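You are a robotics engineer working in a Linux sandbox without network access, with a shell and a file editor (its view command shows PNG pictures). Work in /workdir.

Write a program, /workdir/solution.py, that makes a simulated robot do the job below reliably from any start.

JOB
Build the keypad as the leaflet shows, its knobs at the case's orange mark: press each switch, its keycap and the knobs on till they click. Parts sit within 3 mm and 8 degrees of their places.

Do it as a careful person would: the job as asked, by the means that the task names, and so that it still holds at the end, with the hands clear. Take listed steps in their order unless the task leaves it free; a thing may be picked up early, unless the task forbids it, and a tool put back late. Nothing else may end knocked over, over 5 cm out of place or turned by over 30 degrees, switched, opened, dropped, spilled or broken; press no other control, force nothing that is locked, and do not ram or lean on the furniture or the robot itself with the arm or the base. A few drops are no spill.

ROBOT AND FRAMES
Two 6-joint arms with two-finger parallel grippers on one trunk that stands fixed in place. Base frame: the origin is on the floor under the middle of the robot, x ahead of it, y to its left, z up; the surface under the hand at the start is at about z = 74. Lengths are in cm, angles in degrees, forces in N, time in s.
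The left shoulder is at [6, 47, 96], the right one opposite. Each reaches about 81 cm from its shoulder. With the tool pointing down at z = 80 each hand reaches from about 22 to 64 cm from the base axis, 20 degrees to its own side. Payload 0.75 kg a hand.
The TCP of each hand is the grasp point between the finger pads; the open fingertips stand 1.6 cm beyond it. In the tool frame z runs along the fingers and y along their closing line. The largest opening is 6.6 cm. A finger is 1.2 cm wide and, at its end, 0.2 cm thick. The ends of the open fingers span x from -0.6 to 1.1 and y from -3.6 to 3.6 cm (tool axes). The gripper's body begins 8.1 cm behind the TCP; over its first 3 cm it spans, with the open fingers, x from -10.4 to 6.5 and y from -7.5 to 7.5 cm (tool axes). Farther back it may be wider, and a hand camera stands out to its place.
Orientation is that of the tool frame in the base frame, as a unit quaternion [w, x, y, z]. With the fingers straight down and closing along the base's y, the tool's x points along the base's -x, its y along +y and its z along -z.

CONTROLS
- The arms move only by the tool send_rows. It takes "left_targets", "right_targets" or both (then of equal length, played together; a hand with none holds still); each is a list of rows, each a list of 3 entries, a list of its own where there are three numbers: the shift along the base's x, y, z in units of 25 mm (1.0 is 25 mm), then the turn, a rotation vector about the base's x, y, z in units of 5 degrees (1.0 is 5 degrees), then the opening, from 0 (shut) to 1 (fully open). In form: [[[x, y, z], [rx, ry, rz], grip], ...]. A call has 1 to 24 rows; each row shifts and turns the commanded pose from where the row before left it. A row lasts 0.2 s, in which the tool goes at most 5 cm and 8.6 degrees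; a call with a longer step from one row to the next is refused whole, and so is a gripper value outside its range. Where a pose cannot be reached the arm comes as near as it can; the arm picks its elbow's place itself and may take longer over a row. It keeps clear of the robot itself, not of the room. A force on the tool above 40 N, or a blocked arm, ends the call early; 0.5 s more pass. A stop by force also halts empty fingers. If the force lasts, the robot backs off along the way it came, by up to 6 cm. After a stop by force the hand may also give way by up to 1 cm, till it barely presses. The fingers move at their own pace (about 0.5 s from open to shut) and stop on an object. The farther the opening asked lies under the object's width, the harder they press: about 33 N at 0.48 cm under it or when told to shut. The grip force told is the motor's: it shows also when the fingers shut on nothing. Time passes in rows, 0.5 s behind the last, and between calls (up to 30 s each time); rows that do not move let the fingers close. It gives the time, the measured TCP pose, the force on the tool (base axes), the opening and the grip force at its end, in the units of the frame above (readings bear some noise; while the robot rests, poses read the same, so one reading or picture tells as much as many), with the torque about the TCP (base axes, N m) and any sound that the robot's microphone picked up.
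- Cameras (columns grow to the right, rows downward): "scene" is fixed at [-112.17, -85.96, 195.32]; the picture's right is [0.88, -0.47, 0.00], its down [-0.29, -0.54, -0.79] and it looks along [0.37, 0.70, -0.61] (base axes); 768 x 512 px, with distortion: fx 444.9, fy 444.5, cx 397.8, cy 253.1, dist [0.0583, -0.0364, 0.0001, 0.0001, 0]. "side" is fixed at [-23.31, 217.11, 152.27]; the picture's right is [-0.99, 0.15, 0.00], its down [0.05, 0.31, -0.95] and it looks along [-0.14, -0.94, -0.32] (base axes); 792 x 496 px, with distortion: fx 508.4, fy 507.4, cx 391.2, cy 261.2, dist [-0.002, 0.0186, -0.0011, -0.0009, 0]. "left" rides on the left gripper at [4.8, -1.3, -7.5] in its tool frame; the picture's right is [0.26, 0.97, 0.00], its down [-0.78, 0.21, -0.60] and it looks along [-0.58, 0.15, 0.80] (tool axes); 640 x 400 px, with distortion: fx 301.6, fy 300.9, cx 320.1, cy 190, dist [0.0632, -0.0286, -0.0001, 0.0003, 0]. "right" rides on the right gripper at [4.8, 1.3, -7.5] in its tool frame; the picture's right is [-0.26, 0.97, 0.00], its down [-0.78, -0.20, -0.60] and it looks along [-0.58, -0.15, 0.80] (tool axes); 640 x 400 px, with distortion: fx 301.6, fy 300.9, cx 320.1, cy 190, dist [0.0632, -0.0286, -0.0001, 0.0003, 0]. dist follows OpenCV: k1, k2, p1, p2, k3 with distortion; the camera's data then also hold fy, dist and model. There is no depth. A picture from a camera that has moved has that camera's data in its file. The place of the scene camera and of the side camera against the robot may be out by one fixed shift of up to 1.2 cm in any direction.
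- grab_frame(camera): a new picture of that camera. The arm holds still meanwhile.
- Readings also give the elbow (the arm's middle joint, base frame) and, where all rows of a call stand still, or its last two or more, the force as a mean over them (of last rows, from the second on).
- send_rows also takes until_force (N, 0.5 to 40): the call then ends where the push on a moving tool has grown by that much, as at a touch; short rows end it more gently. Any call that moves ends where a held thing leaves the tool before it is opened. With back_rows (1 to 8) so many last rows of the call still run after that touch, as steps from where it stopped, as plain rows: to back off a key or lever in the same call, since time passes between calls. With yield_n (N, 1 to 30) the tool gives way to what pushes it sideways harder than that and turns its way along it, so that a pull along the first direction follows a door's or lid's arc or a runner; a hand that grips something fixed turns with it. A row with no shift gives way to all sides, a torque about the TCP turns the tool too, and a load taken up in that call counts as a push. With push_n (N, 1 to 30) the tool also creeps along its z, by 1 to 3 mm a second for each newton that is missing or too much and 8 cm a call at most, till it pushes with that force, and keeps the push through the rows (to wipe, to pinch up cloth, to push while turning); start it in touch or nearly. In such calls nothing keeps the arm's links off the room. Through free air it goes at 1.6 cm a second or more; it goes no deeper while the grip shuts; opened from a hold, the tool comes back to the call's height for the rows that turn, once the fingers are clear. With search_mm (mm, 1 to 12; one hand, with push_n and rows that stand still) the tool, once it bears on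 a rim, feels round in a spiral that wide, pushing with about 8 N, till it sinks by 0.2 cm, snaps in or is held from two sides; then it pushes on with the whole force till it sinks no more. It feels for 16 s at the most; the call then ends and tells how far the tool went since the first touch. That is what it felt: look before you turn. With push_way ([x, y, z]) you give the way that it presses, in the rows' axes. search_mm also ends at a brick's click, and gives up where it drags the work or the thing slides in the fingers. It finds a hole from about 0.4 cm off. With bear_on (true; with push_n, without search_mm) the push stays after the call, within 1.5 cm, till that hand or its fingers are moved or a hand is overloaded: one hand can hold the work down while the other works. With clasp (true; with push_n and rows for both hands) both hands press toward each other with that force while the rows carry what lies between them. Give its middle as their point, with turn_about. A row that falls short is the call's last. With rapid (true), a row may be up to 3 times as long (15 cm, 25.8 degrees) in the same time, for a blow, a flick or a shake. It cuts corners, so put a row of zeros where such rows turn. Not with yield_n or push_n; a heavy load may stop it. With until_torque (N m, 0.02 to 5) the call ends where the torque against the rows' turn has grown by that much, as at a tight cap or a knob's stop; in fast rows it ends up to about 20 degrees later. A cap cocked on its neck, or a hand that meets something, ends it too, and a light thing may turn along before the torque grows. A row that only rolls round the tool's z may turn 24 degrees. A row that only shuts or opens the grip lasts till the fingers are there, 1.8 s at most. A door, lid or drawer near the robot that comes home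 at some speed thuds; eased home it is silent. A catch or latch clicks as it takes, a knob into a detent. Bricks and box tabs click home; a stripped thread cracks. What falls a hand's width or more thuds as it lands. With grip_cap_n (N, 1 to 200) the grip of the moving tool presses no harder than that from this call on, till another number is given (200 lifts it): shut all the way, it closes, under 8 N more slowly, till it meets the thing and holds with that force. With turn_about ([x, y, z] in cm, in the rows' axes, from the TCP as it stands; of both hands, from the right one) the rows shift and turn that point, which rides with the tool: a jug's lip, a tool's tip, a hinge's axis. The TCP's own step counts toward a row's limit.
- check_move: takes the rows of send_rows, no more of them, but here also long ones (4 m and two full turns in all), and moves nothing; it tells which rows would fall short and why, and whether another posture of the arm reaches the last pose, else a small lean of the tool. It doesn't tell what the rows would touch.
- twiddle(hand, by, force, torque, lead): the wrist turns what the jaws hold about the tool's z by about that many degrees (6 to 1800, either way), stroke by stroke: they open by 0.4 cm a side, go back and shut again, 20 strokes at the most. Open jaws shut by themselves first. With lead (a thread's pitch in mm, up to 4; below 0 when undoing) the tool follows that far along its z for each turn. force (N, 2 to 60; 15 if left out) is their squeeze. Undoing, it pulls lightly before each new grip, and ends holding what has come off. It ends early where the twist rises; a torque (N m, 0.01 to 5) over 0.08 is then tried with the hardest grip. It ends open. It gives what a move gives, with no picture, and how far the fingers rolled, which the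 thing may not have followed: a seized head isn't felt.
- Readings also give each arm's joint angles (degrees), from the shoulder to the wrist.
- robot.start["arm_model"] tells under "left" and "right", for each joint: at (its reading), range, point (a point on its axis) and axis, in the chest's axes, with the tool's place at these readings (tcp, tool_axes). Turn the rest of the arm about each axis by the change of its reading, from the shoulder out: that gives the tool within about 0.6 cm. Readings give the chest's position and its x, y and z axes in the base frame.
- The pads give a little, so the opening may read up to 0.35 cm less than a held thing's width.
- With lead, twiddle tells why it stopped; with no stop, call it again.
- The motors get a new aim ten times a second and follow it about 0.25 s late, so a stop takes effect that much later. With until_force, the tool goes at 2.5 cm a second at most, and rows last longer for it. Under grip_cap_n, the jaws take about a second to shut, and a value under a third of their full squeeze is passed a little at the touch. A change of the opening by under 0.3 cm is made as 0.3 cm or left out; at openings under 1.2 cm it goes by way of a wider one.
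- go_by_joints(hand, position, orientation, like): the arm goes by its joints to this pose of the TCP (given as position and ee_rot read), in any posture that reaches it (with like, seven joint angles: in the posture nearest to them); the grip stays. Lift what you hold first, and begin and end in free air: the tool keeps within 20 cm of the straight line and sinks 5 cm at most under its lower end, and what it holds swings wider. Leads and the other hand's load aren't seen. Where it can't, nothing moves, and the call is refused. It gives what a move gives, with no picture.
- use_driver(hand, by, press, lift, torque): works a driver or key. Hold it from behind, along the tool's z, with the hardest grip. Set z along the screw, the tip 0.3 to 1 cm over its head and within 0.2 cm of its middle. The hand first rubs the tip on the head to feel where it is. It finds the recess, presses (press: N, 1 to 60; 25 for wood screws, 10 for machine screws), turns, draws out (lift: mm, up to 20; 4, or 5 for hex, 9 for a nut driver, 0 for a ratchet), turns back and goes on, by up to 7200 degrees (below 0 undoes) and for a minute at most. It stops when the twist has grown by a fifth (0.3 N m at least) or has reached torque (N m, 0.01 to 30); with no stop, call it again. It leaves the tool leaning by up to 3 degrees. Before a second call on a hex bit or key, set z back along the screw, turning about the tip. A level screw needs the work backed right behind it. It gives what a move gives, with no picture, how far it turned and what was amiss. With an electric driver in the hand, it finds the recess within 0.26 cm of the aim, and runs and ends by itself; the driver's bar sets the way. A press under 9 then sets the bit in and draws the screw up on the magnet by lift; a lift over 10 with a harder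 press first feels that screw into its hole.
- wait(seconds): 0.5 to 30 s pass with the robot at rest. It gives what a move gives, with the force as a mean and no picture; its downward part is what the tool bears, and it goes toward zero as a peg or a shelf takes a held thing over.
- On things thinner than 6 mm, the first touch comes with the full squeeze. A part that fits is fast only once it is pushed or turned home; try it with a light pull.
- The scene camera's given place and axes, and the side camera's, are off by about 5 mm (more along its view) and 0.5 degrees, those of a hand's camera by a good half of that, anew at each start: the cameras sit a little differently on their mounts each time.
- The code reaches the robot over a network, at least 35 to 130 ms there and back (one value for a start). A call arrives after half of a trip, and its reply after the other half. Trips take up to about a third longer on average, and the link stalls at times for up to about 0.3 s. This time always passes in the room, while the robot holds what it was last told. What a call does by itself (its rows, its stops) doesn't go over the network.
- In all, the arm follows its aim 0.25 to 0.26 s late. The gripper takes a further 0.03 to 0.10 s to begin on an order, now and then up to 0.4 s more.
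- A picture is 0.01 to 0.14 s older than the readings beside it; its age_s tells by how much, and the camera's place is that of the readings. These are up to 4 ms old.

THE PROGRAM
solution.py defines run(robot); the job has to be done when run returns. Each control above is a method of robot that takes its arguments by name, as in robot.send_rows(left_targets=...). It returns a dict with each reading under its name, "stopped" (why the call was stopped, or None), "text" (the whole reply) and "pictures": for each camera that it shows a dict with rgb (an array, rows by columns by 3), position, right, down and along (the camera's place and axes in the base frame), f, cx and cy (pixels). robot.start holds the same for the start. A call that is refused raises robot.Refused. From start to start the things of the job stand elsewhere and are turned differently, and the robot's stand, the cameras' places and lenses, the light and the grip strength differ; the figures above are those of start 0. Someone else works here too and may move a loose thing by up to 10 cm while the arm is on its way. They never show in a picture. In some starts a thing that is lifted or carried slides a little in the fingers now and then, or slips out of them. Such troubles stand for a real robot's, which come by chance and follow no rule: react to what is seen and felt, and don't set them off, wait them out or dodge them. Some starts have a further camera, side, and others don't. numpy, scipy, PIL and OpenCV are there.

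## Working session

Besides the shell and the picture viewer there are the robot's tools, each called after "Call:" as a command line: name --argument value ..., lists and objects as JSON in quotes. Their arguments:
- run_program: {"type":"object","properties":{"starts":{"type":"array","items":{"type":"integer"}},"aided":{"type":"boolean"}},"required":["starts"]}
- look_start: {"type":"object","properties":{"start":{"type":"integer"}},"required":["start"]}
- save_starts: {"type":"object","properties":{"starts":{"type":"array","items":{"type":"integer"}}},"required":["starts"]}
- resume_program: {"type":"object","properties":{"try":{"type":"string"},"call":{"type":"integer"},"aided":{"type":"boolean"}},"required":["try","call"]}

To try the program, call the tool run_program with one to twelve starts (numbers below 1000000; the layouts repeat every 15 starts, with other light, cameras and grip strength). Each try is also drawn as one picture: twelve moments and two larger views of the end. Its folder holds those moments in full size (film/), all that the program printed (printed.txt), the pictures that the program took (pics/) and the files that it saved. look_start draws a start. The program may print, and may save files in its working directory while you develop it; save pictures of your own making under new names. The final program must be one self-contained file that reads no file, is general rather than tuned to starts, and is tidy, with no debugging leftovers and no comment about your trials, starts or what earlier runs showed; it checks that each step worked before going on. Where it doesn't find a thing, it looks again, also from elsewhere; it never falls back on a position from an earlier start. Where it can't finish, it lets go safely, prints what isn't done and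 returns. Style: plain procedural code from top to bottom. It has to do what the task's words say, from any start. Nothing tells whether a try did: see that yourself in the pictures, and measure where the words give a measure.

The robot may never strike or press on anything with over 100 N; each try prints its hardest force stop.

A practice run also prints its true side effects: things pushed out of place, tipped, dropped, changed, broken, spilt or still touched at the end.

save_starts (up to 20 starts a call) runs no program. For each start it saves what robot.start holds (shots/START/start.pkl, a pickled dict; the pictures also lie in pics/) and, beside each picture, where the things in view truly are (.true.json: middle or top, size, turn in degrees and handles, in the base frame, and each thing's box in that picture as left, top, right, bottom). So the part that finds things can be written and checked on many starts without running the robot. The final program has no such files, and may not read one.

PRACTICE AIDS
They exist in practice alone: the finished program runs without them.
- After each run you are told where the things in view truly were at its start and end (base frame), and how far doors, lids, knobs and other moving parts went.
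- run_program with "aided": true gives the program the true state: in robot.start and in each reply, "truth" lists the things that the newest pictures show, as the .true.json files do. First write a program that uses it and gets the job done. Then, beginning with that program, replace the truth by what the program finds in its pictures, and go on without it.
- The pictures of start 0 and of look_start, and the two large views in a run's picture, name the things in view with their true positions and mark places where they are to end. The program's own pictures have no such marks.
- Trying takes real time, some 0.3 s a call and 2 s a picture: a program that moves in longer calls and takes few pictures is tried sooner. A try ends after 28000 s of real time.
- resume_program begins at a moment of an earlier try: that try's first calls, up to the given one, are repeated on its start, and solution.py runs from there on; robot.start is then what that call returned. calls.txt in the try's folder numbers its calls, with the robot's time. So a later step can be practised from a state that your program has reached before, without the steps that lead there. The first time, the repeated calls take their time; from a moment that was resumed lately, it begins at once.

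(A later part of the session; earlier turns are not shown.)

```bash
cd /workdir && cat p4.py; cat t88.py
```

```text
# ---------------------------------------------------------------- finding things

# Where the right hand looks over the bench from: x, y, z, yaw and lean. The left hand mirrors it.
OVERVIEWS = ((42, -26, 97, -90, -25), (48, -26, 97, -45, -25), (37, -20, 95, 15, -12), (42, -18, 92, 90, -10),
             (42, -10, 97, 135, -25), (48, -10, 97, 180, -25), (48, -36, 95, 175, -25))
# Closer views for the calibration: yaw against the arm, lean and distance.
CLOSE_VIEWS = ((140, -5, 9), (100, -15, 11), (50, 0, 8), (0, 15, 8), (-10, -20, 11), (-60, -5, 8), (-140, -20, 9))


def fit_thing(views, thing, reach=1.0):
    """Corrects a thing's pose if the views show it within reach (cm) of where it is expected."""
    kind = thing["kind"]
    start = level(thing["pose"][:3, 3], yaw_of(thing["pose"])) if kind in SMALL else thing["pose"]
    stance = inv(start) @ thing["pose"]
    contours = outline_of(thing, stance, eye=inv(thing["pose"]) @ eye_of(views[0]))
    turn = 3 if kind not in SMALL else 0.01 if kind == "knob" and abs(stance[2, 2]) > 0.9 else 15
    pose, _ = max((search(views, contours, start @ level([0, 0, 0], yaw), [reach, reach, 0, 0, 0, turn])
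                   for yaw in (0, 2 * turn, -2 * turn)), key=lambda found: found[1])
    pose, _ = search(views, contours, pose, [0.2, 0.2, 0, 0, 0, turn / 3])
    if tilt_of(pose) > 2.5:
        expected, loose = pose, [0.3, 3, 1]
    else:
        expected, loose = level(pose[:3, 3], yaw_of(pose)), [0.01] * 3 if kind in SMALL else [0.15, 0.3, 0.3]
    pose, support = refine(views, contours, pose, expected, [1, 1, *loose, turn])
    found = len(support) > 35 and support.mean() > (0.6 if kind in ("case", "knob") or is_tipped(thing) else 0.72)
    note("fit", thing["name"], found, n=len(support), sup=support.mean() if len(support) else 0, moved=(pose - start)[:3, 3], yaw=yaw_of(inv(start) @ pose), tilt=tilt_of(pose), show=(views[-1], contours, pose))
    if found:
        thing["pose"] = pose @ stance
    return found


def outline_of(thing, pose=np.eye(4), eye=None):
    """A thing's contours. Those of the case may be hidden by a part that fell on it."""
    if thing["kind"] != "case":
        return contours_of(thing, pose, eye=eye)
    fallen = [apply(inv(thing["pose"]) @ other["pose"], SOLIDS[other["kind"]][0]) for other in loose_things()
              if other["kind"] != "case" and gap_from(thing, spine_of(other, other["pose"])).min() < 1
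              and all(state["held"] is not other for state in HANDS.values())]
    return [(tone, solid, others + fallen) for tone, solid, others in keypad_contours()]


def built_solids(thing):
    return [apply(thing["seat"], solid) for solid in SOLIDS[thing["kind"]]] if thing["built"] else []


def keypad_contours():
    """The contours of the case with what is built in so far."""
    board, plate = built_solids(THINGS["board"]), built_solids(THINGS["plate"])
    if not board:
        return CONTOURS["case"]
    parts = [thing for thing in THINGS.values() if thing["built"] and thing["kind"] in SMALL]
    on_top = board[1:] + [solid for part in parts for solid in built_solids(part)[:2]]
    contours = union("dark", SOLIDS["case"], on_top + board[:1] + plate)
    if not plate:
        return contours + [(tone, solid + [0, 0, PAD_TOP], on_top + WALLS) for tone, solid, _ in CONTOURS["board"]]
    top = BOARD_TOP + PLATE_THICK
    contours += [("light", plate[0], on_top + WALLS), ("light", box(9, 2, [top]), on_top + [box(7, 3, [top])])]
    contours += [("dark", hole + [0, 0, BOARD_TOP], on_top) for hole in HOLES]
    for part in parts:
        around = [solid for other in parts if other is not part for solid in built_solids(other)[:2]] + board[1:]
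        contours += contours_of(part, part["seat"], around)
    return contours


def mosaic(views, height):
    """The bench from straight above, as it looks at this height, and the place of each pixel."""
    places = np.stack(np.meshgrid(*[np.arange(*ends, 0.25) for ends in BENCH.T], [height], indexing="ij"), -1)[:, :, 0]
    total, weights = np.full(places.shape, 1e-12), 1e-12
    for view in views:
        eye = eye_of(view)
        seen = apply(inv(eye), places)
        pixels, distance = project(view, seen.reshape(-1, 3)).reshape(*seen.shape[:2], 2), norm(seen, axis=2)
        weight = sample(view["clear"], pixels, cv2.INTER_NEAREST) * (seen[..., 2] > 0.6 * distance)
        weight = (weight * (eye[2, 3] - height) ** 6 / distance ** 8)[..., None]
        total, weights = total + weight * sample(view["image"], pixels), weights + weight
    return total / weights, places


def gap_to(solid, points):
    """How far points lie outside a solid's footprint."""
    low, high = solid.min(0)[:2], solid.max(0)[:2]
    return norm(np.maximum(np.maximum(low - points[..., :2], points[..., :2] - high), 0), axis=-1)


def gap_from(thing, points):
    flat = inv(level(thing["pose"][:3, 3], yaw_of(thing["pose"])))
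    return gap_to(apply(flat @ thing["pose"], SOLIDS[thing["kind"]][0]), apply(flat, points))


def loose_things():
    return [thing for thing in THINGS.values() if thing["pose"] is not None and not thing["built"]]


def room_at(points, but=None):
    """How far points are from the nearest thing on the bench."""
    return np.min([gap_from(thing, points) for thing in loose_things() if thing is not but]
                  + [np.full(points.shape[:-1], 99.0)], 0)


def likely_poses(views, thing, height):
    """The poses at this height whose outline the mosaic shows best: light for the plate, else dark."""
    kind = thing["kind"]
    image, places = mosaic(views, height + SOLIDS[kind][0][:, 2].max())
    image = np.minimum(image[..., 2], 1.4) if kind == "plate" else -np.clip(image.mean(2), 0.5, 0.85)
    hollow = box(8.1, 0.75, [0]) if kind == "plate" else SOLIDS["plate"][0] * THINGS["plate"]["built"]
    patch = np.stack(np.meshgrid(*[np.arange(-11, 11.1, 0.25)] * 2, [0], indexing="ij"), -1)[:, :, 0]
    yaws, scores = range(0, 180, 3), []
    for yaw in yaws:
        points = apply(level([0, 0, 0], -yaw), patch)
        gap = gap_to(SOLIDS[kind][0], points)
        inside = (gap == 0) & (gap_to(hollow, points) > 0)
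        outside = (gap < 1) & ~inside
        scores.append(cv2.filter2D(image, -1, inside / inside.sum() - outside / outside.sum()))
    best = np.max(scores, 0) * (kind == "plate" or room_at(places, THINGS["plate"]) > 1)
    for _ in range(3):
        peak = np.unravel_index(best.argmax(), best.shape)
        pose = level([*places[peak][:2], height], yaws[np.argmax(scores, 0)[peak]])
        best *= gap_from(dict(thing, pose=pose), places) > 1
        yield pose


def find_large(views, thing, pose):
    """Finds the case, the board or the plate near this pose, either way round. A part that fell may lie aslant."""
    kind, views, ends = thing["kind"], best_views(views, thing, pose), []
    spans = np.array([1.2, 1.2, 0, 0, 0, 3] if kind == "case" else [1.2, 1.2, 1, 15, 6, 3])
    for yaw in (0, 180):
        end = pose @ level([0, 0, 0], yaw)
        for scale in (1, 0.6, 0.3, 0.15):
            end, _ = search(views, outline_of(dict(thing, pose=end)), end, scale * spans, 2)
        # The mark, the squares and the holes tell one end from the other.
        ends.append(search(views, CONTOURS[kind][-1 if kind == "case" else 1:], end, [0.15, 0.15, 0, 0, 0, 0]))
    (_, worse), (pose, better) = sorted(ends, key=lambda end: end[1])
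    note("ends", kind, scores=[worse, better])
    trial = dict(thing, pose=pose)
    if better > worse + 0.1 and fit_thing(views, trial):
        thing["pose"] = trial["pose"]
    return thing["pose"] is not None


def spine_of(thing, pose):
    """Points along the length of a thing at this pose."""
    return apply(pose, [[x * SOLIDS[thing["kind"]][0][:, 0].max(), 0, 1] for x in np.linspace(-1, 1, 10)])


def sight_of(view, points):
    """How well a view shows these points."""
    seen = apply(inv(eye_of(view)), points)
    distances = norm(seen, axis=1)
    return (is_clear(view, project(view, seen)) * (seen[:, 2] > 0.6 * distances) / distances).mean()


def best_views(views, thing, pose):
    """The views that show a thing at this pose best."""
    return sorted(views, key=lambda view: -sight_of(view, spine_of(thing, pose)))[:1 if thing["kind"] in SMALL else 4]


def find_small_things(views):
    """Finds the switches on their holder, and the caps and knobs that stand on the table."""
    for mark in landmarks_in(views, 0.8):
        missing = [thing for thing in THINGS.values()
                   if thing["pose"] is None and (thing["kind"], thing["colour"]) == (mark["kind"], mark["colour"])]
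        if missing and room_at(mark["position"]) > 0.3:
            height = HOLDER_TOP if mark["kind"] == "switch" else TABLE
            trial = dict(missing[0], pose=frame([*mark["position"][:2], height]))
            nearest = sorted(mark["spots"], key=lambda spot: spot["distance"])[:3]
            if any(fit_thing([spot["view"]], trial, 0.4) for spot in nearest):
                missing[0]["pose"] = trial["pose"]


def find_holder():
    """The holder lies under the row of switches."""
    row = [thing["pose"][:2, 3] for thing in loose_things() if thing["kind"] == "switch"]
    if len(row) > 2:
        first, last = min(itertools.combinations(row, 2), key=lambda pair: abs(norm(pair[0] - pair[1]) - ROW_LENGTH))
        pose = level([*(first + last) / 2, TABLE], degrees(np.arctan2(*(last - first)[::-1])))
        ROBOT["fixtures"] = [{"kind": "holder", "pose": pose}]


def still_there(views, thing):
    """Whether the views show a thing where it was last; if not, its place is unknown from now on."""
    if thing["pose"] is not None and not fit_thing(best_views(views, thing, thing["pose"]), thing):
        thing["pose"] = None
    return thing["pose"] is not None


def find_large_things(views):
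    """Finds the board, the plate and the case in these views."""
    for name, heights in (("board", [TABLE]), ("plate", [REST_TOP, TABLE]), ("case", [TABLE])):
        thing = THINGS[name]
        if thing["built"] or still_there(views, thing):
            continue
        by_squares = [board_among(landmarks_in(views, 0.8))[1]] if name == "board" else []
        for pose in itertools.chain(by_squares, *[likely_poses(views, thing, height) for height in heights]):
            if pose is not None and find_large(views, thing, pose):
                break


def viewpoint(hand, point, yaw, lean, distance):
    """A pose from which the hand's camera sees a point between the open fingers."""
    back = distance * np.array([0.3, 0.1 * SIDE[hand], -0.95])
    return pointing_down(point, bearing(hand, point) + yaw, lean) @ frame(back)


def park(hand):
    home = pointing_down([32, -44 * SIDE[hand], 92], 0)
    if norm((hand_pose(hand) - home)[:3, 3]) > 6:
        rise(hand)
        travel(hand, home)


def take_turn(hand):
    """Clears the bench of the other hand, and brings this one up to travel. With an upright small part it sets
    off as soon as it is clear, and rises on the way."""
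    held = HANDS[hand]["held"]
    park("left" if hand == "right" else "right")
    rise(hand, CLEAR_HEIGHT if held and held["kind"] in SMALL and not is_tipped(held) else TRAVEL_HEIGHT)


def look_from(hand, pose):
    if norm((hand_pose(hand) - pose)[:2, 3]) > 2 or norm(turn_of(inv(pose) @ hand_pose(hand))) > radians(10):
        take_turn(hand)
        travel(hand, above(pose))
    elif hand_pose(hand)[2, 3] < pose[2, 3]:
        rise(hand)
    glide(hand, pose)
    return look(hand)


def overview(hand, shift=(0, 0, 0)):
    """Views over the whole bench, taken that far from the usual places where the arm allows it."""
    take_turn(hand)
    for x, y, z, yaw, lean in OVERVIEWS:
        pose = pointing_down([x, y * SIDE[hand], z], yaw * SIDE[hand], lean)
        travel(hand, frame(shift) @ pose if leeway(hand, frame(shift) @ pose) > 1 else pose)
        yield look(hand)


def close_views(point):
    """Views of a point from three sides, by the hand that has most ways to see it."""
    ways = {}
    for hand in SIDE:
        poses = np.array([viewpoint(hand, point, yaw, lean, 10)
                          for yaw in range(0, 360, 20) for lean in range(-30, 46, 15)])
        ways[hand] = poses[np.minimum(leeway(hand, poses), leeway(hand, above(poses))) > 0]
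    hand = max(ways, key=lambda hand: len(ways[hand]))
    eyes = (ways[hand] @ HANDS[hand]["camera"])[:, :3, 3]
    repeats = np.zeros(len(eyes))
    for side in (60, 180, 300) if len(eyes) else ():
        best = (norm(eyes - apply(level(point, side), [11, 0, 17]), axis=1) + repeats).argmin()
        repeats += 10 * np.maximum(8 - norm(eyes - eyes[best], axis=1), 0)
        yield look_from(hand, ways[hand][best])


def end_views(hand, pose):
    """Views from over both ends of the case, as far as the hand can shift this pose along it."""
    views = []
    for way in THINGS["case"]["pose"][:3, 0] * [[-1], [1]]:
        poses = np.array([frame(way * length) @ pose for length in (8, 6, 4, 2, 0)])
        margin = np.minimum(leeway(hand, poses), leeway(hand, above(poses)))
        views.append(look_from(hand, poses[np.minimum(margin, 0).argmax()]))
    return views


def miss_of(spot, point):
    """How far a spot's line of sight passes a point."""
    return norm(np.cross(apply(inv(eye_of(spot["view"])), point), spot["ray"]))


def pose_of(thing):
    return seat_of(thing) if thing["built"] else thing["pose"]


def stray_spots(view):
    """The spots that are left in a view once the parts with a known place are blanked out."""
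    known = [thing for thing in THINGS.values() if thing["kind"] in SMALL and thing["pose"] is not None]
    painted = dict(view, image=view["image"].copy(), clear=view["clear"].copy())
    for part in known:
        blank_out(view, inv(eye_of(view)) @ pose_of(part), SOLIDS[part["kind"]][:1])
    painted["image"][painted["clear"] > view["clear"]] = 1
    return [dict(spot, view=view) for spot in spots_in(painted, False)
            if all(miss_of(spot, apply(pose_of(part), [0, 0, 0.7])) > 1.1
                   for part in known if part["colour"] == spot["colour"])]


def is_square(point, colour):
    """Whether the board's square of this colour lies at a point. It shows through the plate, too."""
    pose = pose_of(THINGS["board"])
    return pose is not None and norm(point - apply(pose, [KEY_X[colour], 0, BOARD_THICK])) < 0.55


def crossing(origins, points):
    """Where the lines from these origins through these points meet; they may leave the height to the table."""
    ways = (points - origins) / norm(points - origins, axis=1, keepdims=True)
    across = np.eye(3) - ways[:, :, None] * ways[:, None]
    return np.linalg.solve(across.sum(0) + np.diag([0, 0, 0.02]),
                           np.einsum("nij,nj->i", across, origins) + [0, 0, 0.02 * (TABLE + 0.75)])


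def try_stance(views, thing, middle, yaw, tilt):
    """How well the views bear out that a small part lies so: in all, for each contour point, and the corrected pose."""
    trial, fits = dict(thing, pose=tilted(thing, middle, yaw, tilt)), []
    for view in views:
        contours = contours_of(trial, frame(-middle) @ trial["pose"], eye=inv(trial["pose"]) @ eye_of(view))
        pose, score = search([view], contours, frame(middle), [0.6, 0.6, 0, 0, 0, 7])
        count = len(contour_points(view, inv(eye_of(view)) @ pose, contours)[0])
        fits.append((count * (score - 0.35), score, eye_of(view)[:3, 3], pose[:3, 3], yaw_of(pose)))
    merits, scores, eyes, middles, turns = map(np.array, zip(*fits))
    return merits.sum(), scores.mean(), tilted(thing, crossing(eyes, middles), yaw + turns.mean(), tilt)


def examine(point, parts):
    """Looks closely whether one of these parts of one colour lies near a point, and which way up."""
    spots = []
    for view in close_views(point):
        near = [spot for spot in stray_spots(view) if spot["colour"] == parts[0]["colour"] and miss_of(spot, point) < 3]
        spots += sorted(near, key=lambda spot: miss_of(spot, point))[:1]
    parts = [part for part in parts if len(spots) > 1 and part["kind"] != ("cap" if is_brass(spots) else "knob")]
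    if not parts:
        return
    origins, ways = sight_lines(spots)
    views, middle = [spot["view"] for spot in spots], crossing(origins, origins + ways)
    note("square", d=apply(inv(pose_of(THINGS["board"])), middle) - [KEY_X[parts[0]["colour"]], 0, BOARD_THICK] if THINGS["board"]["pose"] is not None else 0)
    if is_square(middle, parts[0]["colour"]):
        return
    _, score, pose, part = max(((*try_stance(views, part, middle, yaw, tilt), part) for part in parts
                                for tilt in TILTS[part["kind"]] for yaw in range(0, 360 if tilt % 180 else 90, 15)),
                               key=lambda found: found[0])
    # A switch stands on its holder with its post in a hole.
    lift = min(TABLE - foot_of(part, pose), HOLDER_TOP - 0.2 * (tilt_of(pose) < 5) - foot_of(part, pose), key=abs)
    note("examined", part["name"], score, len(spots), at=pose[:3, 3], tilt=tilt_of(pose), yaw=yaw_of(pose), lift=lift, show=(views[-1], contours_of(dict(part, pose=pose), eye=inv(pose) @ eye_of(views[-1])), pose))
    # A part that leans on another fits less well; that has to do once it wasn't found elsewhere.
    if score > (0.42 if part["sought"] else 0.55):
        part["pose"] = raised(pose, lift if lift > -0.45 else 0)


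def may_be_ours(point):
    """What lies beside the bench belongs to other work, unless a part was lost close by."""
    return gap_to(BENCH, point) == 0 or any(norm(point[:2] - setback[:2, 3]) < 20
                                            for state in HANDS.values() for setback in state["setbacks"])


def look_round():
    """Checks where all loose things are, each time from other places, and seeks those that are gone."""
    ROBOT.update(rounds=ROBOT["rounds"] + 1, unsure=False)
    shift = apply(level([0, 0, 0], 137 * ROBOT["rounds"]), [min(2 * ROBOT["rounds"] - 2, 6), 0, 0])
    views = [view for hand in SIDE for view in overview(hand, shift)]
    for thing in loose_things():
        if thing["kind"] in SMALL:
            still_there(views, thing)
    find_large_things(views)
    if THINGS["case"]["pose"] is None:
        return
    landmarks = landmarks_from([spot for view in views for spot in stray_spots(view)], 2.0, 8)
    # Spots on the keypad are mostly the board's squares, so they come last.
    landmarks.sort(key=lambda mark: (gap_from(THINGS["case"], mark["position"]) < 1, -len(mark["spots"])))
    for mark in landmarks:
        missing = [thing for thing in THINGS.values() if thing["pose"] is None and thing["colour"] == mark["colour"]]
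        if missing and may_be_ours(mark["position"]):
            note("candidate", mark["colour"], len(mark["spots"]), at=mark["position"])
            examine(mark["position"], missing)
    for thing in THINGS.values():
        thing["sought"] = thing["pose"] is None
    note("found", [name for name, thing in THINGS.items() if thing["pose"] is None])


def survey():
    """Looks over the bench with both hands, calibrates them, and finds the things."""
    views = []
    for hand in ("left", "right"):
        own = list(overview(hand))
        fit_camera(hand, own)
        points = [mark["position"] for mark in landmarks_in(own, 3.0)]
        for yaw, lean, distance in CLOSE_VIEWS:
            for index, point in enumerate(points):
                pose = viewpoint(hand, np.r_[point[:2], REST_TOP + 1], yaw * SIDE[hand], lean, distance)
                if leeway(hand, pose) > 3:
                    points.append(points.pop(index))
                    travel(hand, pose)
                    own.append(look(hand))
                    break
        views += own
    calibrate([spot for view in views for spot in spots_in(view)])
    find_small_things(views)
    find_holder()
    find_large_things(views)
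    ROBOT["unsure"] = len(loose_things()) < len(THINGS)
    note("found", [name for name, thing in THINGS.items() if thing["pose"] is None])


from rb import *
import copy
def feats(view,thing):
    seat=seat_of(thing)
    around = [apply(inv(thing["seat"]), solid) for other in THINGS.values() for solid in built_solids(other)[:2] if other["kind"] in SMALL and other["seat"][0, 3] != thing["seat"][0, 3]]
    c=contours_of(thing,around=around)
    pose,sc=search([view],c,seat,[.3,.3,0,0,0,8]); pose,sup=refine([view],c,pose,seat,[.3,.3,.05,.3,.3,8])
    far=norm(apply(pose,HOUSING)-apply(seat,HOUSING),axis=1).max()
    ps,ss=search([view],c[1:],pose,[.5,.5,0,0,0,0]); ph,sh=search([view],c[:1],pose,[.2,.2,0,0,0,0])
    ps,_=refine([view],c[1:],ps,ps,[.3,.3,.001,.01,.01,.01]); ph,_=refine([view],c[:1],ph,ph,[.3,.3,.001,.01,.01,.01])
    return np.array([sup.mean(),far,norm((ps-ph)[:2,3]),norm((ps-seat)[:2,3]),ss,norm((ph-seat)[:2,3])])
if __name__=='__main__':
  O=[];rows=[]
  for name,i,tn,st,p,lab,at in pickle.load(open('/tmp/homeviews.pkl','rb')):
    H,T=copy.deepcopy(st); HANDS.update(H); THINGS.update(T); f=feats(mkview(p),T[tn])
    if lab=='ok': O.append(np.r_[f,at[2]]); rows.append((f[2],name,i,tn,f,at))
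    else: print(name,i,tn,lab,f,at)
  print(len(O)); print(np.percentile(O,[0,2,10,50,90,98,100],axis=0))
  for r in sorted(rows,key=lambda r:-r[0])[:8]: print(*r[1:])
  r=Run('065_start219'); H,T,X=pickle.load(open('/tmp/s219.pkl','rb')); THINGS.update(T); print('219',feats(r.view(428),T['yellow switch']))
```

```bash
cd /workdir && cat p2.py
```

```text
# ---------------------------------------------------------------- shapes
# A solid is a convex set of corners. A contour is (tone, solid, others): the solid's silhouette,
# richer in that tone inside than outside, as far as it lies clear of the other solids.

COLOURS = ("red", "yellow", "green", "blue", "purple")
TONES = {"red": (1.2, -0.6, -0.6), "yellow": (0.6, 0.4, -1.0), "green": (-1.3, 1.8, -0.5), "blue": (-1.2, -0.2, 1.4),
         "purple": (0.5, -2.0, 1.5), "brass": (1.0, 0.3, -1.3), "orange": (1.2, -0.2, -1.0),
         "gleam": (1.3, 0.4, -0.9), "light": (0.5, 0.5, 0.8), "dark": (-0.6, -0.6, -0.6)}


def block(x_range, y_range, z_range):
    return np.array(list(itertools.product(x_range, y_range, z_range)), float)


def box(half_x, half_y, z_range, x=0.0):
    return block((x - half_x, x + half_x), (-half_y, half_y), z_range)


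def drum(radius, z_range, x=0.0):
    angles = np.arange(24) * np.pi / 12
    return np.array([[x + radius * np.cos(a), radius * np.sin(a), z] for a in angles for z in z_range])


def union(tone, solids, others=()):
    return [(tone, solid, [s for s in solids if s is not solid] + list(others)) for solid in solids]


def fingers(opening):
    finger = np.array([[-0.5, 0, 0], [0.5, 0, 0], [0.5, 0.13, 0], [-3.85, 0.95, -9], [-3.85, 5, -9], [1.61, 3.05, -6]])
    return [(finger + [0, opening / 2 - 0.026, 0]) * [1, side, 1] for side in (1, -1)]


# Every thing has its origin under its middle; the keypad's parts have their x toward the knobs.
KEY_X = {colour: -7.4 + 2.2 * i for i, colour in enumerate(COLOURS)}
SHAFT_X = (4.4, 7.4)
REST_TOP, HOLDER_TOP, KEYPAD_TOP = 75.8, 74.9, 78.0
ROW_LENGTH = 14.4    # from the first switch on the holder to the last
PAD_TOP, BOARD_THICK, PLATE_THICK = 1.5, 0.2, 0.5
BOARD_TOP = PAD_TOP + BOARD_THICK

SLAB = box(9.95, 3.05, (0.1, 1.1))
WALLS = [wall * [end, 1, 1] for end in (1, -1) for wall in (
    block((9.03, 9.53), (-2.53, 2.53), (1.1, 2.2)), block((6.6, 9.53), (2.03, 2.53), (1.1, 2.2)),
    block((6.6, 9.53), (-2.53, -2.03), (1.1, 2.2)))]
POCKET = box(9.03, 2.03, [2.1])
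MARK = block((5.94, 8.79), (-3.02, -2.65), [1.15])
SQUARES = [box(0.76, 0.76, [BOARD_THICK], x) for x in KEY_X.values()]
SHAFTS = [drum(0.3, (0.74, 1.66), x) for x in SHAFT_X]
HOLES = [box(0.72, 0.72, [0.48], x) for x in KEY_X.values()] + [box(0.68, 0.68, [0.48], x) for x in SHAFT_X]
HOUSING = np.r_[box(0.765, 0.765, (0.54, 0.86)), box(0.69, 0.69, [1.2])]
STEM, FOOT, POST = box(0.275, 0.275, (1.4, 1.62)), box(0.69, 0.69, (0.03, 0.5)), box(0.15, 0.15, [-0.2])
CAP, KNOB = np.r_[box(0.85, 0.85, (0.03, 0.75)), box(0.77, 0.77, [1.1])], drum(0.975, (0.06, 1.54))
SOLIDS = {"case": [SLAB] + WALLS, "board": [box(9, 2, (0, BOARD_THICK))] + SHAFTS,
          "plate": [box(9, 2, (0, PLATE_THICK))], "switch": [HOUSING, STEM, FOOT, POST], "cap": [CAP], "knob": [KNOB],
          "holder": [box(9.2, 1.4, (0, HOLDER_TOP - TABLE))]}
CONTOURS = {
    "case": union("dark", SOLIDS["case"]) + [("dark", box(8.62, 1.5, (1.15, PAD_TOP)), WALLS),
                                             ("dark", POCKET, [box(6.8, 3, [2.1])]), ("orange", MARK, WALLS)],
    "board": [("dark", SOLIDS["board"][0], SHAFTS)] + [(c, square, SHAFTS) for c, square in zip(COLOURS, SQUARES)],
    "plate": [("light", SOLIDS["plate"][0], [])] + [("dark", hole, []) for hole in HOLES],
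    "switch": [(None, HOUSING, [STEM]), ("light", STEM, [])], "cap": [(None, CAP, [])], "knob": [("brass", KNOB, [])]}

# A small part that fell may lie at any of these tilts about its y. Which contours it shows then
# goes by how high the camera stands over the part's own level (as a sine, from and to).
# So it does for any knob: seen end on, its side mirrors the table, and its face may glare white.
SMALL = ("switch", "cap", "knob")
MIDDLES = {"switch": 0.7, "cap": 0.55, "knob": 0.8}
TILTS = {"switch": (0, 20, 55, 80, 97, 136, 180), "cap": (0, 106, 180), "knob": (0, 90, 180)}
FACETS = {"switch": [(0, 1, (None, HOUSING, [STEM])), (0.45, 1, ("light", STEM, [])),
                     (0, 0.6, ("dark", FOOT, [HOUSING])),
                     (-1, 0, (None, HOUSING, [FOOT])), (-1, 0, ("dark", FOOT, []))],
          "cap": [(-1, 1, (None, CAP, [])), (-1, -0.3, ("dark", box(0.33, 0.33, [0]), []))],
          "knob": [(0.985, 1, ("gleam", drum(0.95, [1.56]), [])), (0.96, 0.985, ("brass", drum(0.97, [1.54]), [])),
                   (-0.96, 0.96, ("brass", KNOB, [])), (-0.985, -0.96, ("brass", drum(0.97, [0.06]), [])),
                   (-1, -0.985, ("gleam", drum(0.95, [0.04]), [])), (-1, -0.3, ("dark", drum(0.35, [0]), []))]}


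def tilted(thing, middle, yaw, tilt):
    """The pose of a small part with its middle at this point."""
    return level(middle, yaw) @ frame(turn=[0, radians(tilt), 0]) @ frame([0, 0, -MIDDLES[thing["kind"]]])


def foot_of(thing, pose):
    return apply(pose, np.concatenate(SOLIDS[thing["kind"]]))[:, 2].min()


def is_tipped(thing):
    return thing["kind"] in SMALL and tilt_of(thing["pose"]) > 45


def contours_of(thing, pose=np.eye(4), around=(), eye=None):
    """A thing's contours at a pose, as far as they lie clear of these solids. The eye is given in the thing's frame."""
    contours = CONTOURS[thing["kind"]]
    if eye is not None and (is_tipped(thing) or thing["kind"] == "knob"):
        toward = eye[:3, 3] - [0, 0, MIDDLES[thing["kind"]]]
        contours = [contour for low, high, contour in FACETS[thing["kind"]] if low <= toward[2] / norm(toward) <= high]
    return [(tone or thing["colour"], apply(pose, solid), [apply(pose, own) for own in others] + list(around))
            for tone, solid, others in contours]


# ---------------------------------------------------------------- pictures

def project(view, points):
    """The pixels of points that are given in the camera's frame."""
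    lens = view["lens"]
    k1, k2, p1, p2, k3 = lens["dist"]
    x, y = (points[:, :2] / np.maximum(points[:, 2:], 0.5)).T
    square = np.minimum(x * x + y * y, 2.0)
    gain = 1 + square * (k1 + square * (k2 + square * k3))
    return np.c_[lens["f"] * (x * gain + 2 * p1 * x * y + p2 * (square + 2 * x * x)) + lens["cx"],
                 lens["fy"] * (y * gain + p1 * (square + 2 * y * y) + 2 * p2 * x * y) + lens["cy"]]


def rays(view, pixels):
    lens = view["lens"]
    matrix = np.array([[lens["f"], 0, lens["cx"]], [0, lens["fy"], lens["cy"]], [0, 0, 1]])
    flat = cv2.undistortPoints(np.array(pixels, float).reshape(-1, 1, 2), matrix, np.array(lens["dist"], float))[:, 0]
    return np.c_[flat, np.ones(len(flat))]


def eye_of(view):
    return true_pose(view["hand"], view["joints"]) @ HANDS[view["hand"]]["camera"]


def hull_of(pixels):
    return cv2.convexHull(pixels.astype(np.float32), returnPoints=False)[:, 0]


def blank_out(view, pose, solids):
    """Marks what these solids hide in a view. Their pose is given in the camera's frame."""
    for solid in solids:
        pixels = project(view, apply(pose, solid))
        hull = np.round(pixels[hull_of(pixels)]).astype(np.int32)
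        cv2.fillConvexPoly(view["clear"], hull, 0)
        cv2.polylines(view["clear"], [hull], True, 0, 6)


def view_from(hand, picture):
    """A picture with the table as its white, with the fingers marked, and with where it was taken."""
    rgb = picture["rgb"]
    view = {"hand": hand, "joints": read_joints(hand), "lens": picture, "clear": np.zeros(rgb.shape[:2], np.uint8)}
    view["clear"][3:-3, 3:-3] = 1
    blank_out(view, inv(HANDS[hand]["camera"]), fingers(reading(hand, "gripper_width")))
    seen = rgb[view["clear"] > 0][::7]
    white = np.median(seen[seen.min(1) >= 0.6 * np.percentile(seen.min(1), 85)], 0)
    view["image"] = (rgb / np.maximum(white, 1)).astype(np.float32)
    return view


def look(hand):
    receive(ROBOT["robot"].wait(seconds=0.5))
    return view_from(hand, ROBOT["robot"].grab_frame(camera=hand)["pictures"][hand])


def sample(image, pixels, how=cv2.INTER_LINEAR):
    return cv2.remap(image, pixels.astype(np.float32), None, how)


def is_clear(view, pixels):
    return sample(view["clear"], pixels[None], cv2.INTER_NEAREST)[0] > 0


# ---------------------------------------------------------------- fitting shapes to pictures

def sides_of(view, pose, solid):
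    """The sides of a solid's silhouette: their ends, their first pixels and their outward normals."""
    pixels = project(view, apply(pose, solid))
    first = hull_of(pixels)
    last = np.roll(first, -1)
    normals = (pixels[last] - pixels[first]) @ [[0, -1], [1, 0]]
    return solid[first], solid[last], pixels[first], normals / (norm(normals, axis=1, keepdims=True) + 1e-9)


def contour_points(view, pose, contours):
    """Visible points along the contours, each with its normal in the picture and its tone."""
    found = []
    for tone, solid, others in contours:
        starts, ends, _, normals = sides_of(view, pose, solid)
        lengths = norm(ends - starts, axis=1)
        counts = np.round(lengths / (0.09 + 0.02 * lengths)).astype(int)
        side = np.repeat(np.arange(len(counts)), counts)
        shares = np.concatenate([(np.arange(count) + 1) / (count + 1) for count in counts])
        points = starts[side] + shares[:, None] * (ends - starts)[side]
        pixels = project(view, apply(pose, points))
        visible = is_clear(view, pixels) & (apply(pose, points)[:, 2] > 3)
        for other in others:
            _, _, corners, outward = sides_of(view, pose, other)
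            visible &= (pixels @ outward.T - (corners * outward).sum(1)).max(1) > 2
        found.append(np.c_[points, normals[side], np.tile(TONES[tone], (len(side), 1))][visible])
    return np.split(np.concatenate(found), [3, 5], axis=1)


def edge_profiles(views, contours, pose, offsets):
    """For each contour point: how sharply its tone falls at these offsets (pixels) along its normal,
    and how far the point moves along it with each of the pose's six freedoms."""
    falls, slopes = [np.zeros((0, len(offsets)))], [np.zeros((0, 6))]
    for view in views:
        seen = inv(eye_of(view)) @ pose
        points, normals, tones = contour_points(view, seen, contours)
        if not len(points):
            continue
        pixels = project(view, apply(seen, points))
        moved = [project(view, apply(seen @ frame(step[:3], step[3:]), points)) for step in 1e-4 * np.eye(6)]
        slopes.append(((moved - pixels) * normals).sum(2).T / 1e-4)
        wider = np.arange(offsets[0] - 1, offsets[-1] + 1.1, 0.5)
        line = pixels[:, None] + wider[:, None] * normals[:, None]
        rgb = sum(sample(view["image"], line + (normals[:, None, ::-1] * [-k, k])) for k in (-1, 0, 1)) / 3
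        tone = np.einsum("nkc,nc->nk", rgb, tones)
        falls.append(tone[:, :-4] - tone[:, 4:])
    return np.concatenate(falls), np.concatenate(slopes)


def search(views, contours, pose, spans, steps=12):
    """The best pose on a grid round this one, and its score. Spans: three shifts (cm), three turns (degrees)."""
    spans = np.r_[spans[:3], radians(spans[3:])]
    offsets = np.arange(-50, 50.1, 0.5)
    falls, slopes = edge_profiles(views, contours, pose, offsets)
    if len(falls) < 8:
        return pose, 0.0
    reaches = spans * np.percentile(abs(slopes), 90, axis=0)
    counts = np.minimum(np.ceil(reaches / 1.2), steps).astype(int)
    grid = np.stack(np.meshgrid(*[np.linspace(-s, s, 2 * n + 1) for s, n in zip(spans, counts)]), -1).reshape(-1, 6)
    # The coarser the grid, the farther an edge draws.
    sharp, width = np.tanh(np.maximum(falls - 0.03, 0) / 0.25), int(2 * (reaches / np.maximum(counts, 1)).max()) - 1
    merit = np.max([sharp] + [np.roll(sharp, k, 1) * (1 - abs(k) / width) for k in range(1 - width, width)], 0)
    score = -0.04 * len(falls) * norm(grid[:, :3], axis=1)
    for row, slope in zip(merit, slopes):
        score += row.take(np.round(2 * (grid @ slope - offsets[0])).astype(int), mode="clip")
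    best = grid[score.argmax()]
    return pose @ frame(best[:3], best[3:]), score.max() / len(merit)


def refine(views, contours, pose, expected, doubt):
    """Draws a pose onto the nearest edges, held toward the expected one as far as the doubt (cm, degrees) is small.
    Gives the pose and, for each visible contour point, whether it lies on an edge."""
    firmness = np.diag(np.r_[doubt[:3], radians(doubt[3:])] ** -2.0)
    offsets = np.arange(-4, 4.1, 0.5)
    for reach in (2.5, 1.5, 1.2):
        falls, slopes = edge_profiles(views, contours, pose, offsets)
        before, here, after = falls[:, :-2], falls[:, 1:-1], falls[:, 2:]
        peaks = here * (here >= before) * (here > after) * (here > 0.05)
        places = offsets[1:-1] + 0.25 * (before - after) / np.minimum(before - 2 * here + after, -1e-6)
        chosen = np.arange(len(peaks)), (peaks * np.exp(-0.5 * (offsets[1:-1] / reach) ** 2)).argmax(1)
        strength, misses = np.tanh(peaks[chosen] / 0.2), np.clip(places[chosen], -4, 4)
        away, step = inv(expected) @ pose, np.zeros(6)
        for _ in range(4):
            weighted = slopes.T * strength / (1 + (2 * (misses - slopes @ step) / reach) ** 2) / 1.5 ** 2
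            step = np.linalg.solve(weighted @ slopes + firmness,
                                   weighted @ misses - firmness @ np.r_[away[:3, 3], turn_of(away)])
        pose = pose @ frame(step[:3], step[3:])
    return pose, (strength > 0.3) & (abs(misses - slopes @ step) < 1.5)


def fit_camera(hand, views):
    """Finds how the camera sits against the open fingers, from the silhouette that these views have in common."""
    view = dict(views[0], image=np.median([view["image"] for view in views], 0), clear=views[0]["clear"].copy())
    view["clear"][3:-3, 3:-3] = 1
    contours, expected = union("dark", fingers(reading(hand, "gripper_width"))), eye_of(view) @ inv(HANDS[hand]["told"])
    pose = expected
    for span in (1.2, 0.6, 0.2):
        pose, _ = search([view], contours, pose, [span, span, 1.5 * span, 0, 0, 0])
    for _ in range(2):
        pose, _ = refine([view], contours, pose, expected, [0.3, 0.3, 0.5, 0.5, 0.5, 0.5])
    HANDS[hand]["camera"] = HANDS[hand]["mount"] = inv(pose) @ eye_of(view)


def wake(hand):
    """Sets up what is known of a hand at the start."""
    picture = ROBOT["reply"]["pictures"][hand]
    eye = frame(picture["position"])
    eye[:3, :3] = Rotation.from_matrix(np.transpose([picture[k] for k in ("right", "down", "along")])).as_matrix()
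    told = inv(read_pose(hand)) @ eye
    HANDS[hand] = {"aim": read_pose(hand), "opening": WIDEST, "held": None, "grip": None, "load": [], "setbacks": [],
                   "told": told, "camera": told, "offsets": np.zeros(6), "shift": np.zeros(3), "base": np.zeros(3)}
    fit_camera(hand, [view_from(hand, picture)])
```

```bash
cd /workdir && sh mk && time python t88.py; cat rb.py
```

```text
048_start124 150 green switch nosnap [1.   0.29 0.02 0.27 0.96 0.27] [ 0.   -0.04  0.13]
049_start124 82 red switch late [1.   0.05 0.03 0.05 0.93 0.03] [-0.03  0.05  0.35]
049_start130 118 blue switch late [1.   0.06 0.01 0.05 0.99 0.06] [-0.01 -0.05  0.37]
049_start132 76 red switch nosnap [1.   0.11 0.01 0.1  0.98 0.11] [-0.06  0.05  0.26]
049_start132 108 green switch late [1.   0.13 0.01 0.14 0.98 0.13] [-0.01 -0.02  0.23]
051_start120 207 green switch late [1.   0.03 0.02 0.03 0.99 0.02] [-0.05  0.08  0.39]
051_start134 85 red switch late [0.74 0.19 0.32 0.19 0.75 0.13] [-0.01  0.21  0.35]
052_start132 78 red switch cocked [0.43 0.25 0.26 0.24 0.79 0.06] [0.02 0.14 0.6 ]
052_start133 80 yellow switch late [0.88 0.19 0.39 0.17 0.68 0.23] [-0.17 -0.09  0.34]
052_start133 174 purple switch nosnap [0.85 0.05 0.33 0.3  0.74 0.05] [-0.2  -0.02  0.47]
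052_start150 199 green switch late [1.   0.05 0.02 0.04 0.99 0.03] [-0.01  0.02  0.1 ]
052_start150 255 blue switch late [1.   0.05 0.02 0.05 0.98 0.04] [ 0.04  0.06 -0.04]
057_start178 177 purple switch cockedP [0.85 0.1  0.3  0.35 0.72 0.05] [ 0.14 -0.05  0.27]
057_start182 134 blue switch cocked [0.71 0.29 0.46 0.31 0.66 0.17] [-0.05  0.03  0.38]
057_start185 160 blue switch cockedP [0.85 0.14 0.38 0.21 0.62 0.18] [-0.03 -0.03  0.32]
060_start193 91 yellow switch cockedP [0.74 0.06 0.32 0.28 0.78 0.05] [-0.16 -0.01  0.19]
060_start194 85 yellow switch cockedP [0.85 0.22 0.35 0.21 0.5  0.15] [ 0.02 -0.02  0.19]
060_start199 68 red switch late [1.   0.06 0.02 0.05 0.98 0.04] [-0.04  0.04  0.22]
301
[[ 0.45  0.01  0.    0.    0.62  0.   -0.09]
 [ 0.88  0.01  0.    0.    0.7   0.01 -0.01]
 [ 0.95  0.02  0.01  0.01  0.83  0.01  0.06]
 [ 1.    0.04  0.02  0.04  0.97  0.03  0.16]
 [ 1.    0.1   0.03  0.12  1.    0.09  0.33]
 [ 1.    0.25  0.34  0.45  1.    0.28  0.39]
 [ 1.    0.42  0.54  0.64  1.    0.57  0.45]]
051_start123 180 yellow switch [0.93 0.07 0.54 0.49 0.72 0.06] [0.   0.06 0.45]
048_start123 80 yellow switch [0.98 0.07 0.48 0.51 0.74 0.06] [-0.06  0.01  0.38]
057_start183 84 yellow switch [0.98 0.04 0.47 0.45 0.67 0.02] [-0.06  0.01  0.28]
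048_start122 77 yellow switch [0.45 0.18 0.36 0.62 0.62 0.51] [-0.02  0.02  0.15]
060_start187 98 yellow switch [0.99 0.05 0.35 0.33 0.78 0.05] [0.01 0.09 0.12]
048_start114 86 yellow switch [0.96 0.08 0.34 0.35 0.76 0.09] [-0.03  0.04  0.12]
049_start130 78 yellow switch [0.53 0.24 0.34 0.64 0.63 0.55] [ 0.02 -0.06  0.14]
060_start197 114 yellow switch [0.97 0.04 0.34 0.36 0.81 0.04] [ 0.03 -0.01  0.2 ]
219 [0.89 0.07 0.31 0.25 0.68 0.06]
# rebuilds the program's state from the pictures that the harness saved
from off import *
import json
def eye(p):
    e=frame(p['position']); e[:3,:3]=Rotation.from_matrix(np.transpose([p[k] for k in("right","down","along")])).as_matrix(); return e
class Run:
    def __init__(s,name):
        s.D=f'runs/{name}/pics/'; s.name=name
        ROBOT.update(sounds=[],stands=[],fixtures=[]); list_things(); begin(pickle.load(open(f'shots/{name[9:]}/start.pkl','rb')))
        F=s.F=sorted({f.split('/')[-1][:-4] for f in glob.glob(s.D+'*.png') if '/000_' not in f},key=lambda f:int(f.split('_')[0]))
        k=[i for i,f in enumerate(F) if 'right' in f][0]; V=[s.view(f) for f in F[:k+14]]
        s.view(F[0]); fit_camera('left',V[:7]); s.view(F[k]); fit_camera('right',V[k:k+7])
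        calibrate([x for v in V for x in spots_in(v)]); find_small_things(V); find_holder(); find_large_things(V)
    def view(s,f,w=6.6):
        if isinstance(f,int): f=[g for g in s.F if int(g.split('_')[0])==f][0]
        p=json.load(open(s.D+f+'.json')); p['rgb']=cv2.imread(s.D+f+'.png')[...,::-1].copy()
        h=f.split('_')[1]; P=eye(p)@inv(HANDS[h]['told']); j=degrees(inverse(h,P)); z=SIDE[h]; q=Rotation.from_matrix(P[:3,:3]).as_quat()
        ROBOT['reply']={h+'_joint angles':[z*j[0],j[1]-ELBOW_KINK,0,j[2]+ELBOW_KINK,z*j[3],j[4],z*j[5]],h+'_position':apply(P,-TCP_TO_TIP),h+'_ee_rot':np.roll(q,1),h+'_gripper_width':w}
        return view_from(h,p)
    def call(s,n):
        G=[int(l.split()[0]) for l in open(f'runs/{s.name}/calls.txt') if 'grab' in l]
        return G[[int(f.split('_')[0]) for f in s.F].index(n)]
    def save(s): pickle.dump((HANDS,THINGS,ROBOT['fixtures']),open(f'/tmp/s{s.name[9:]}.pkl','wb'))
real	0m20.971s
user	0m21.855s
sys	0m1.243s
```

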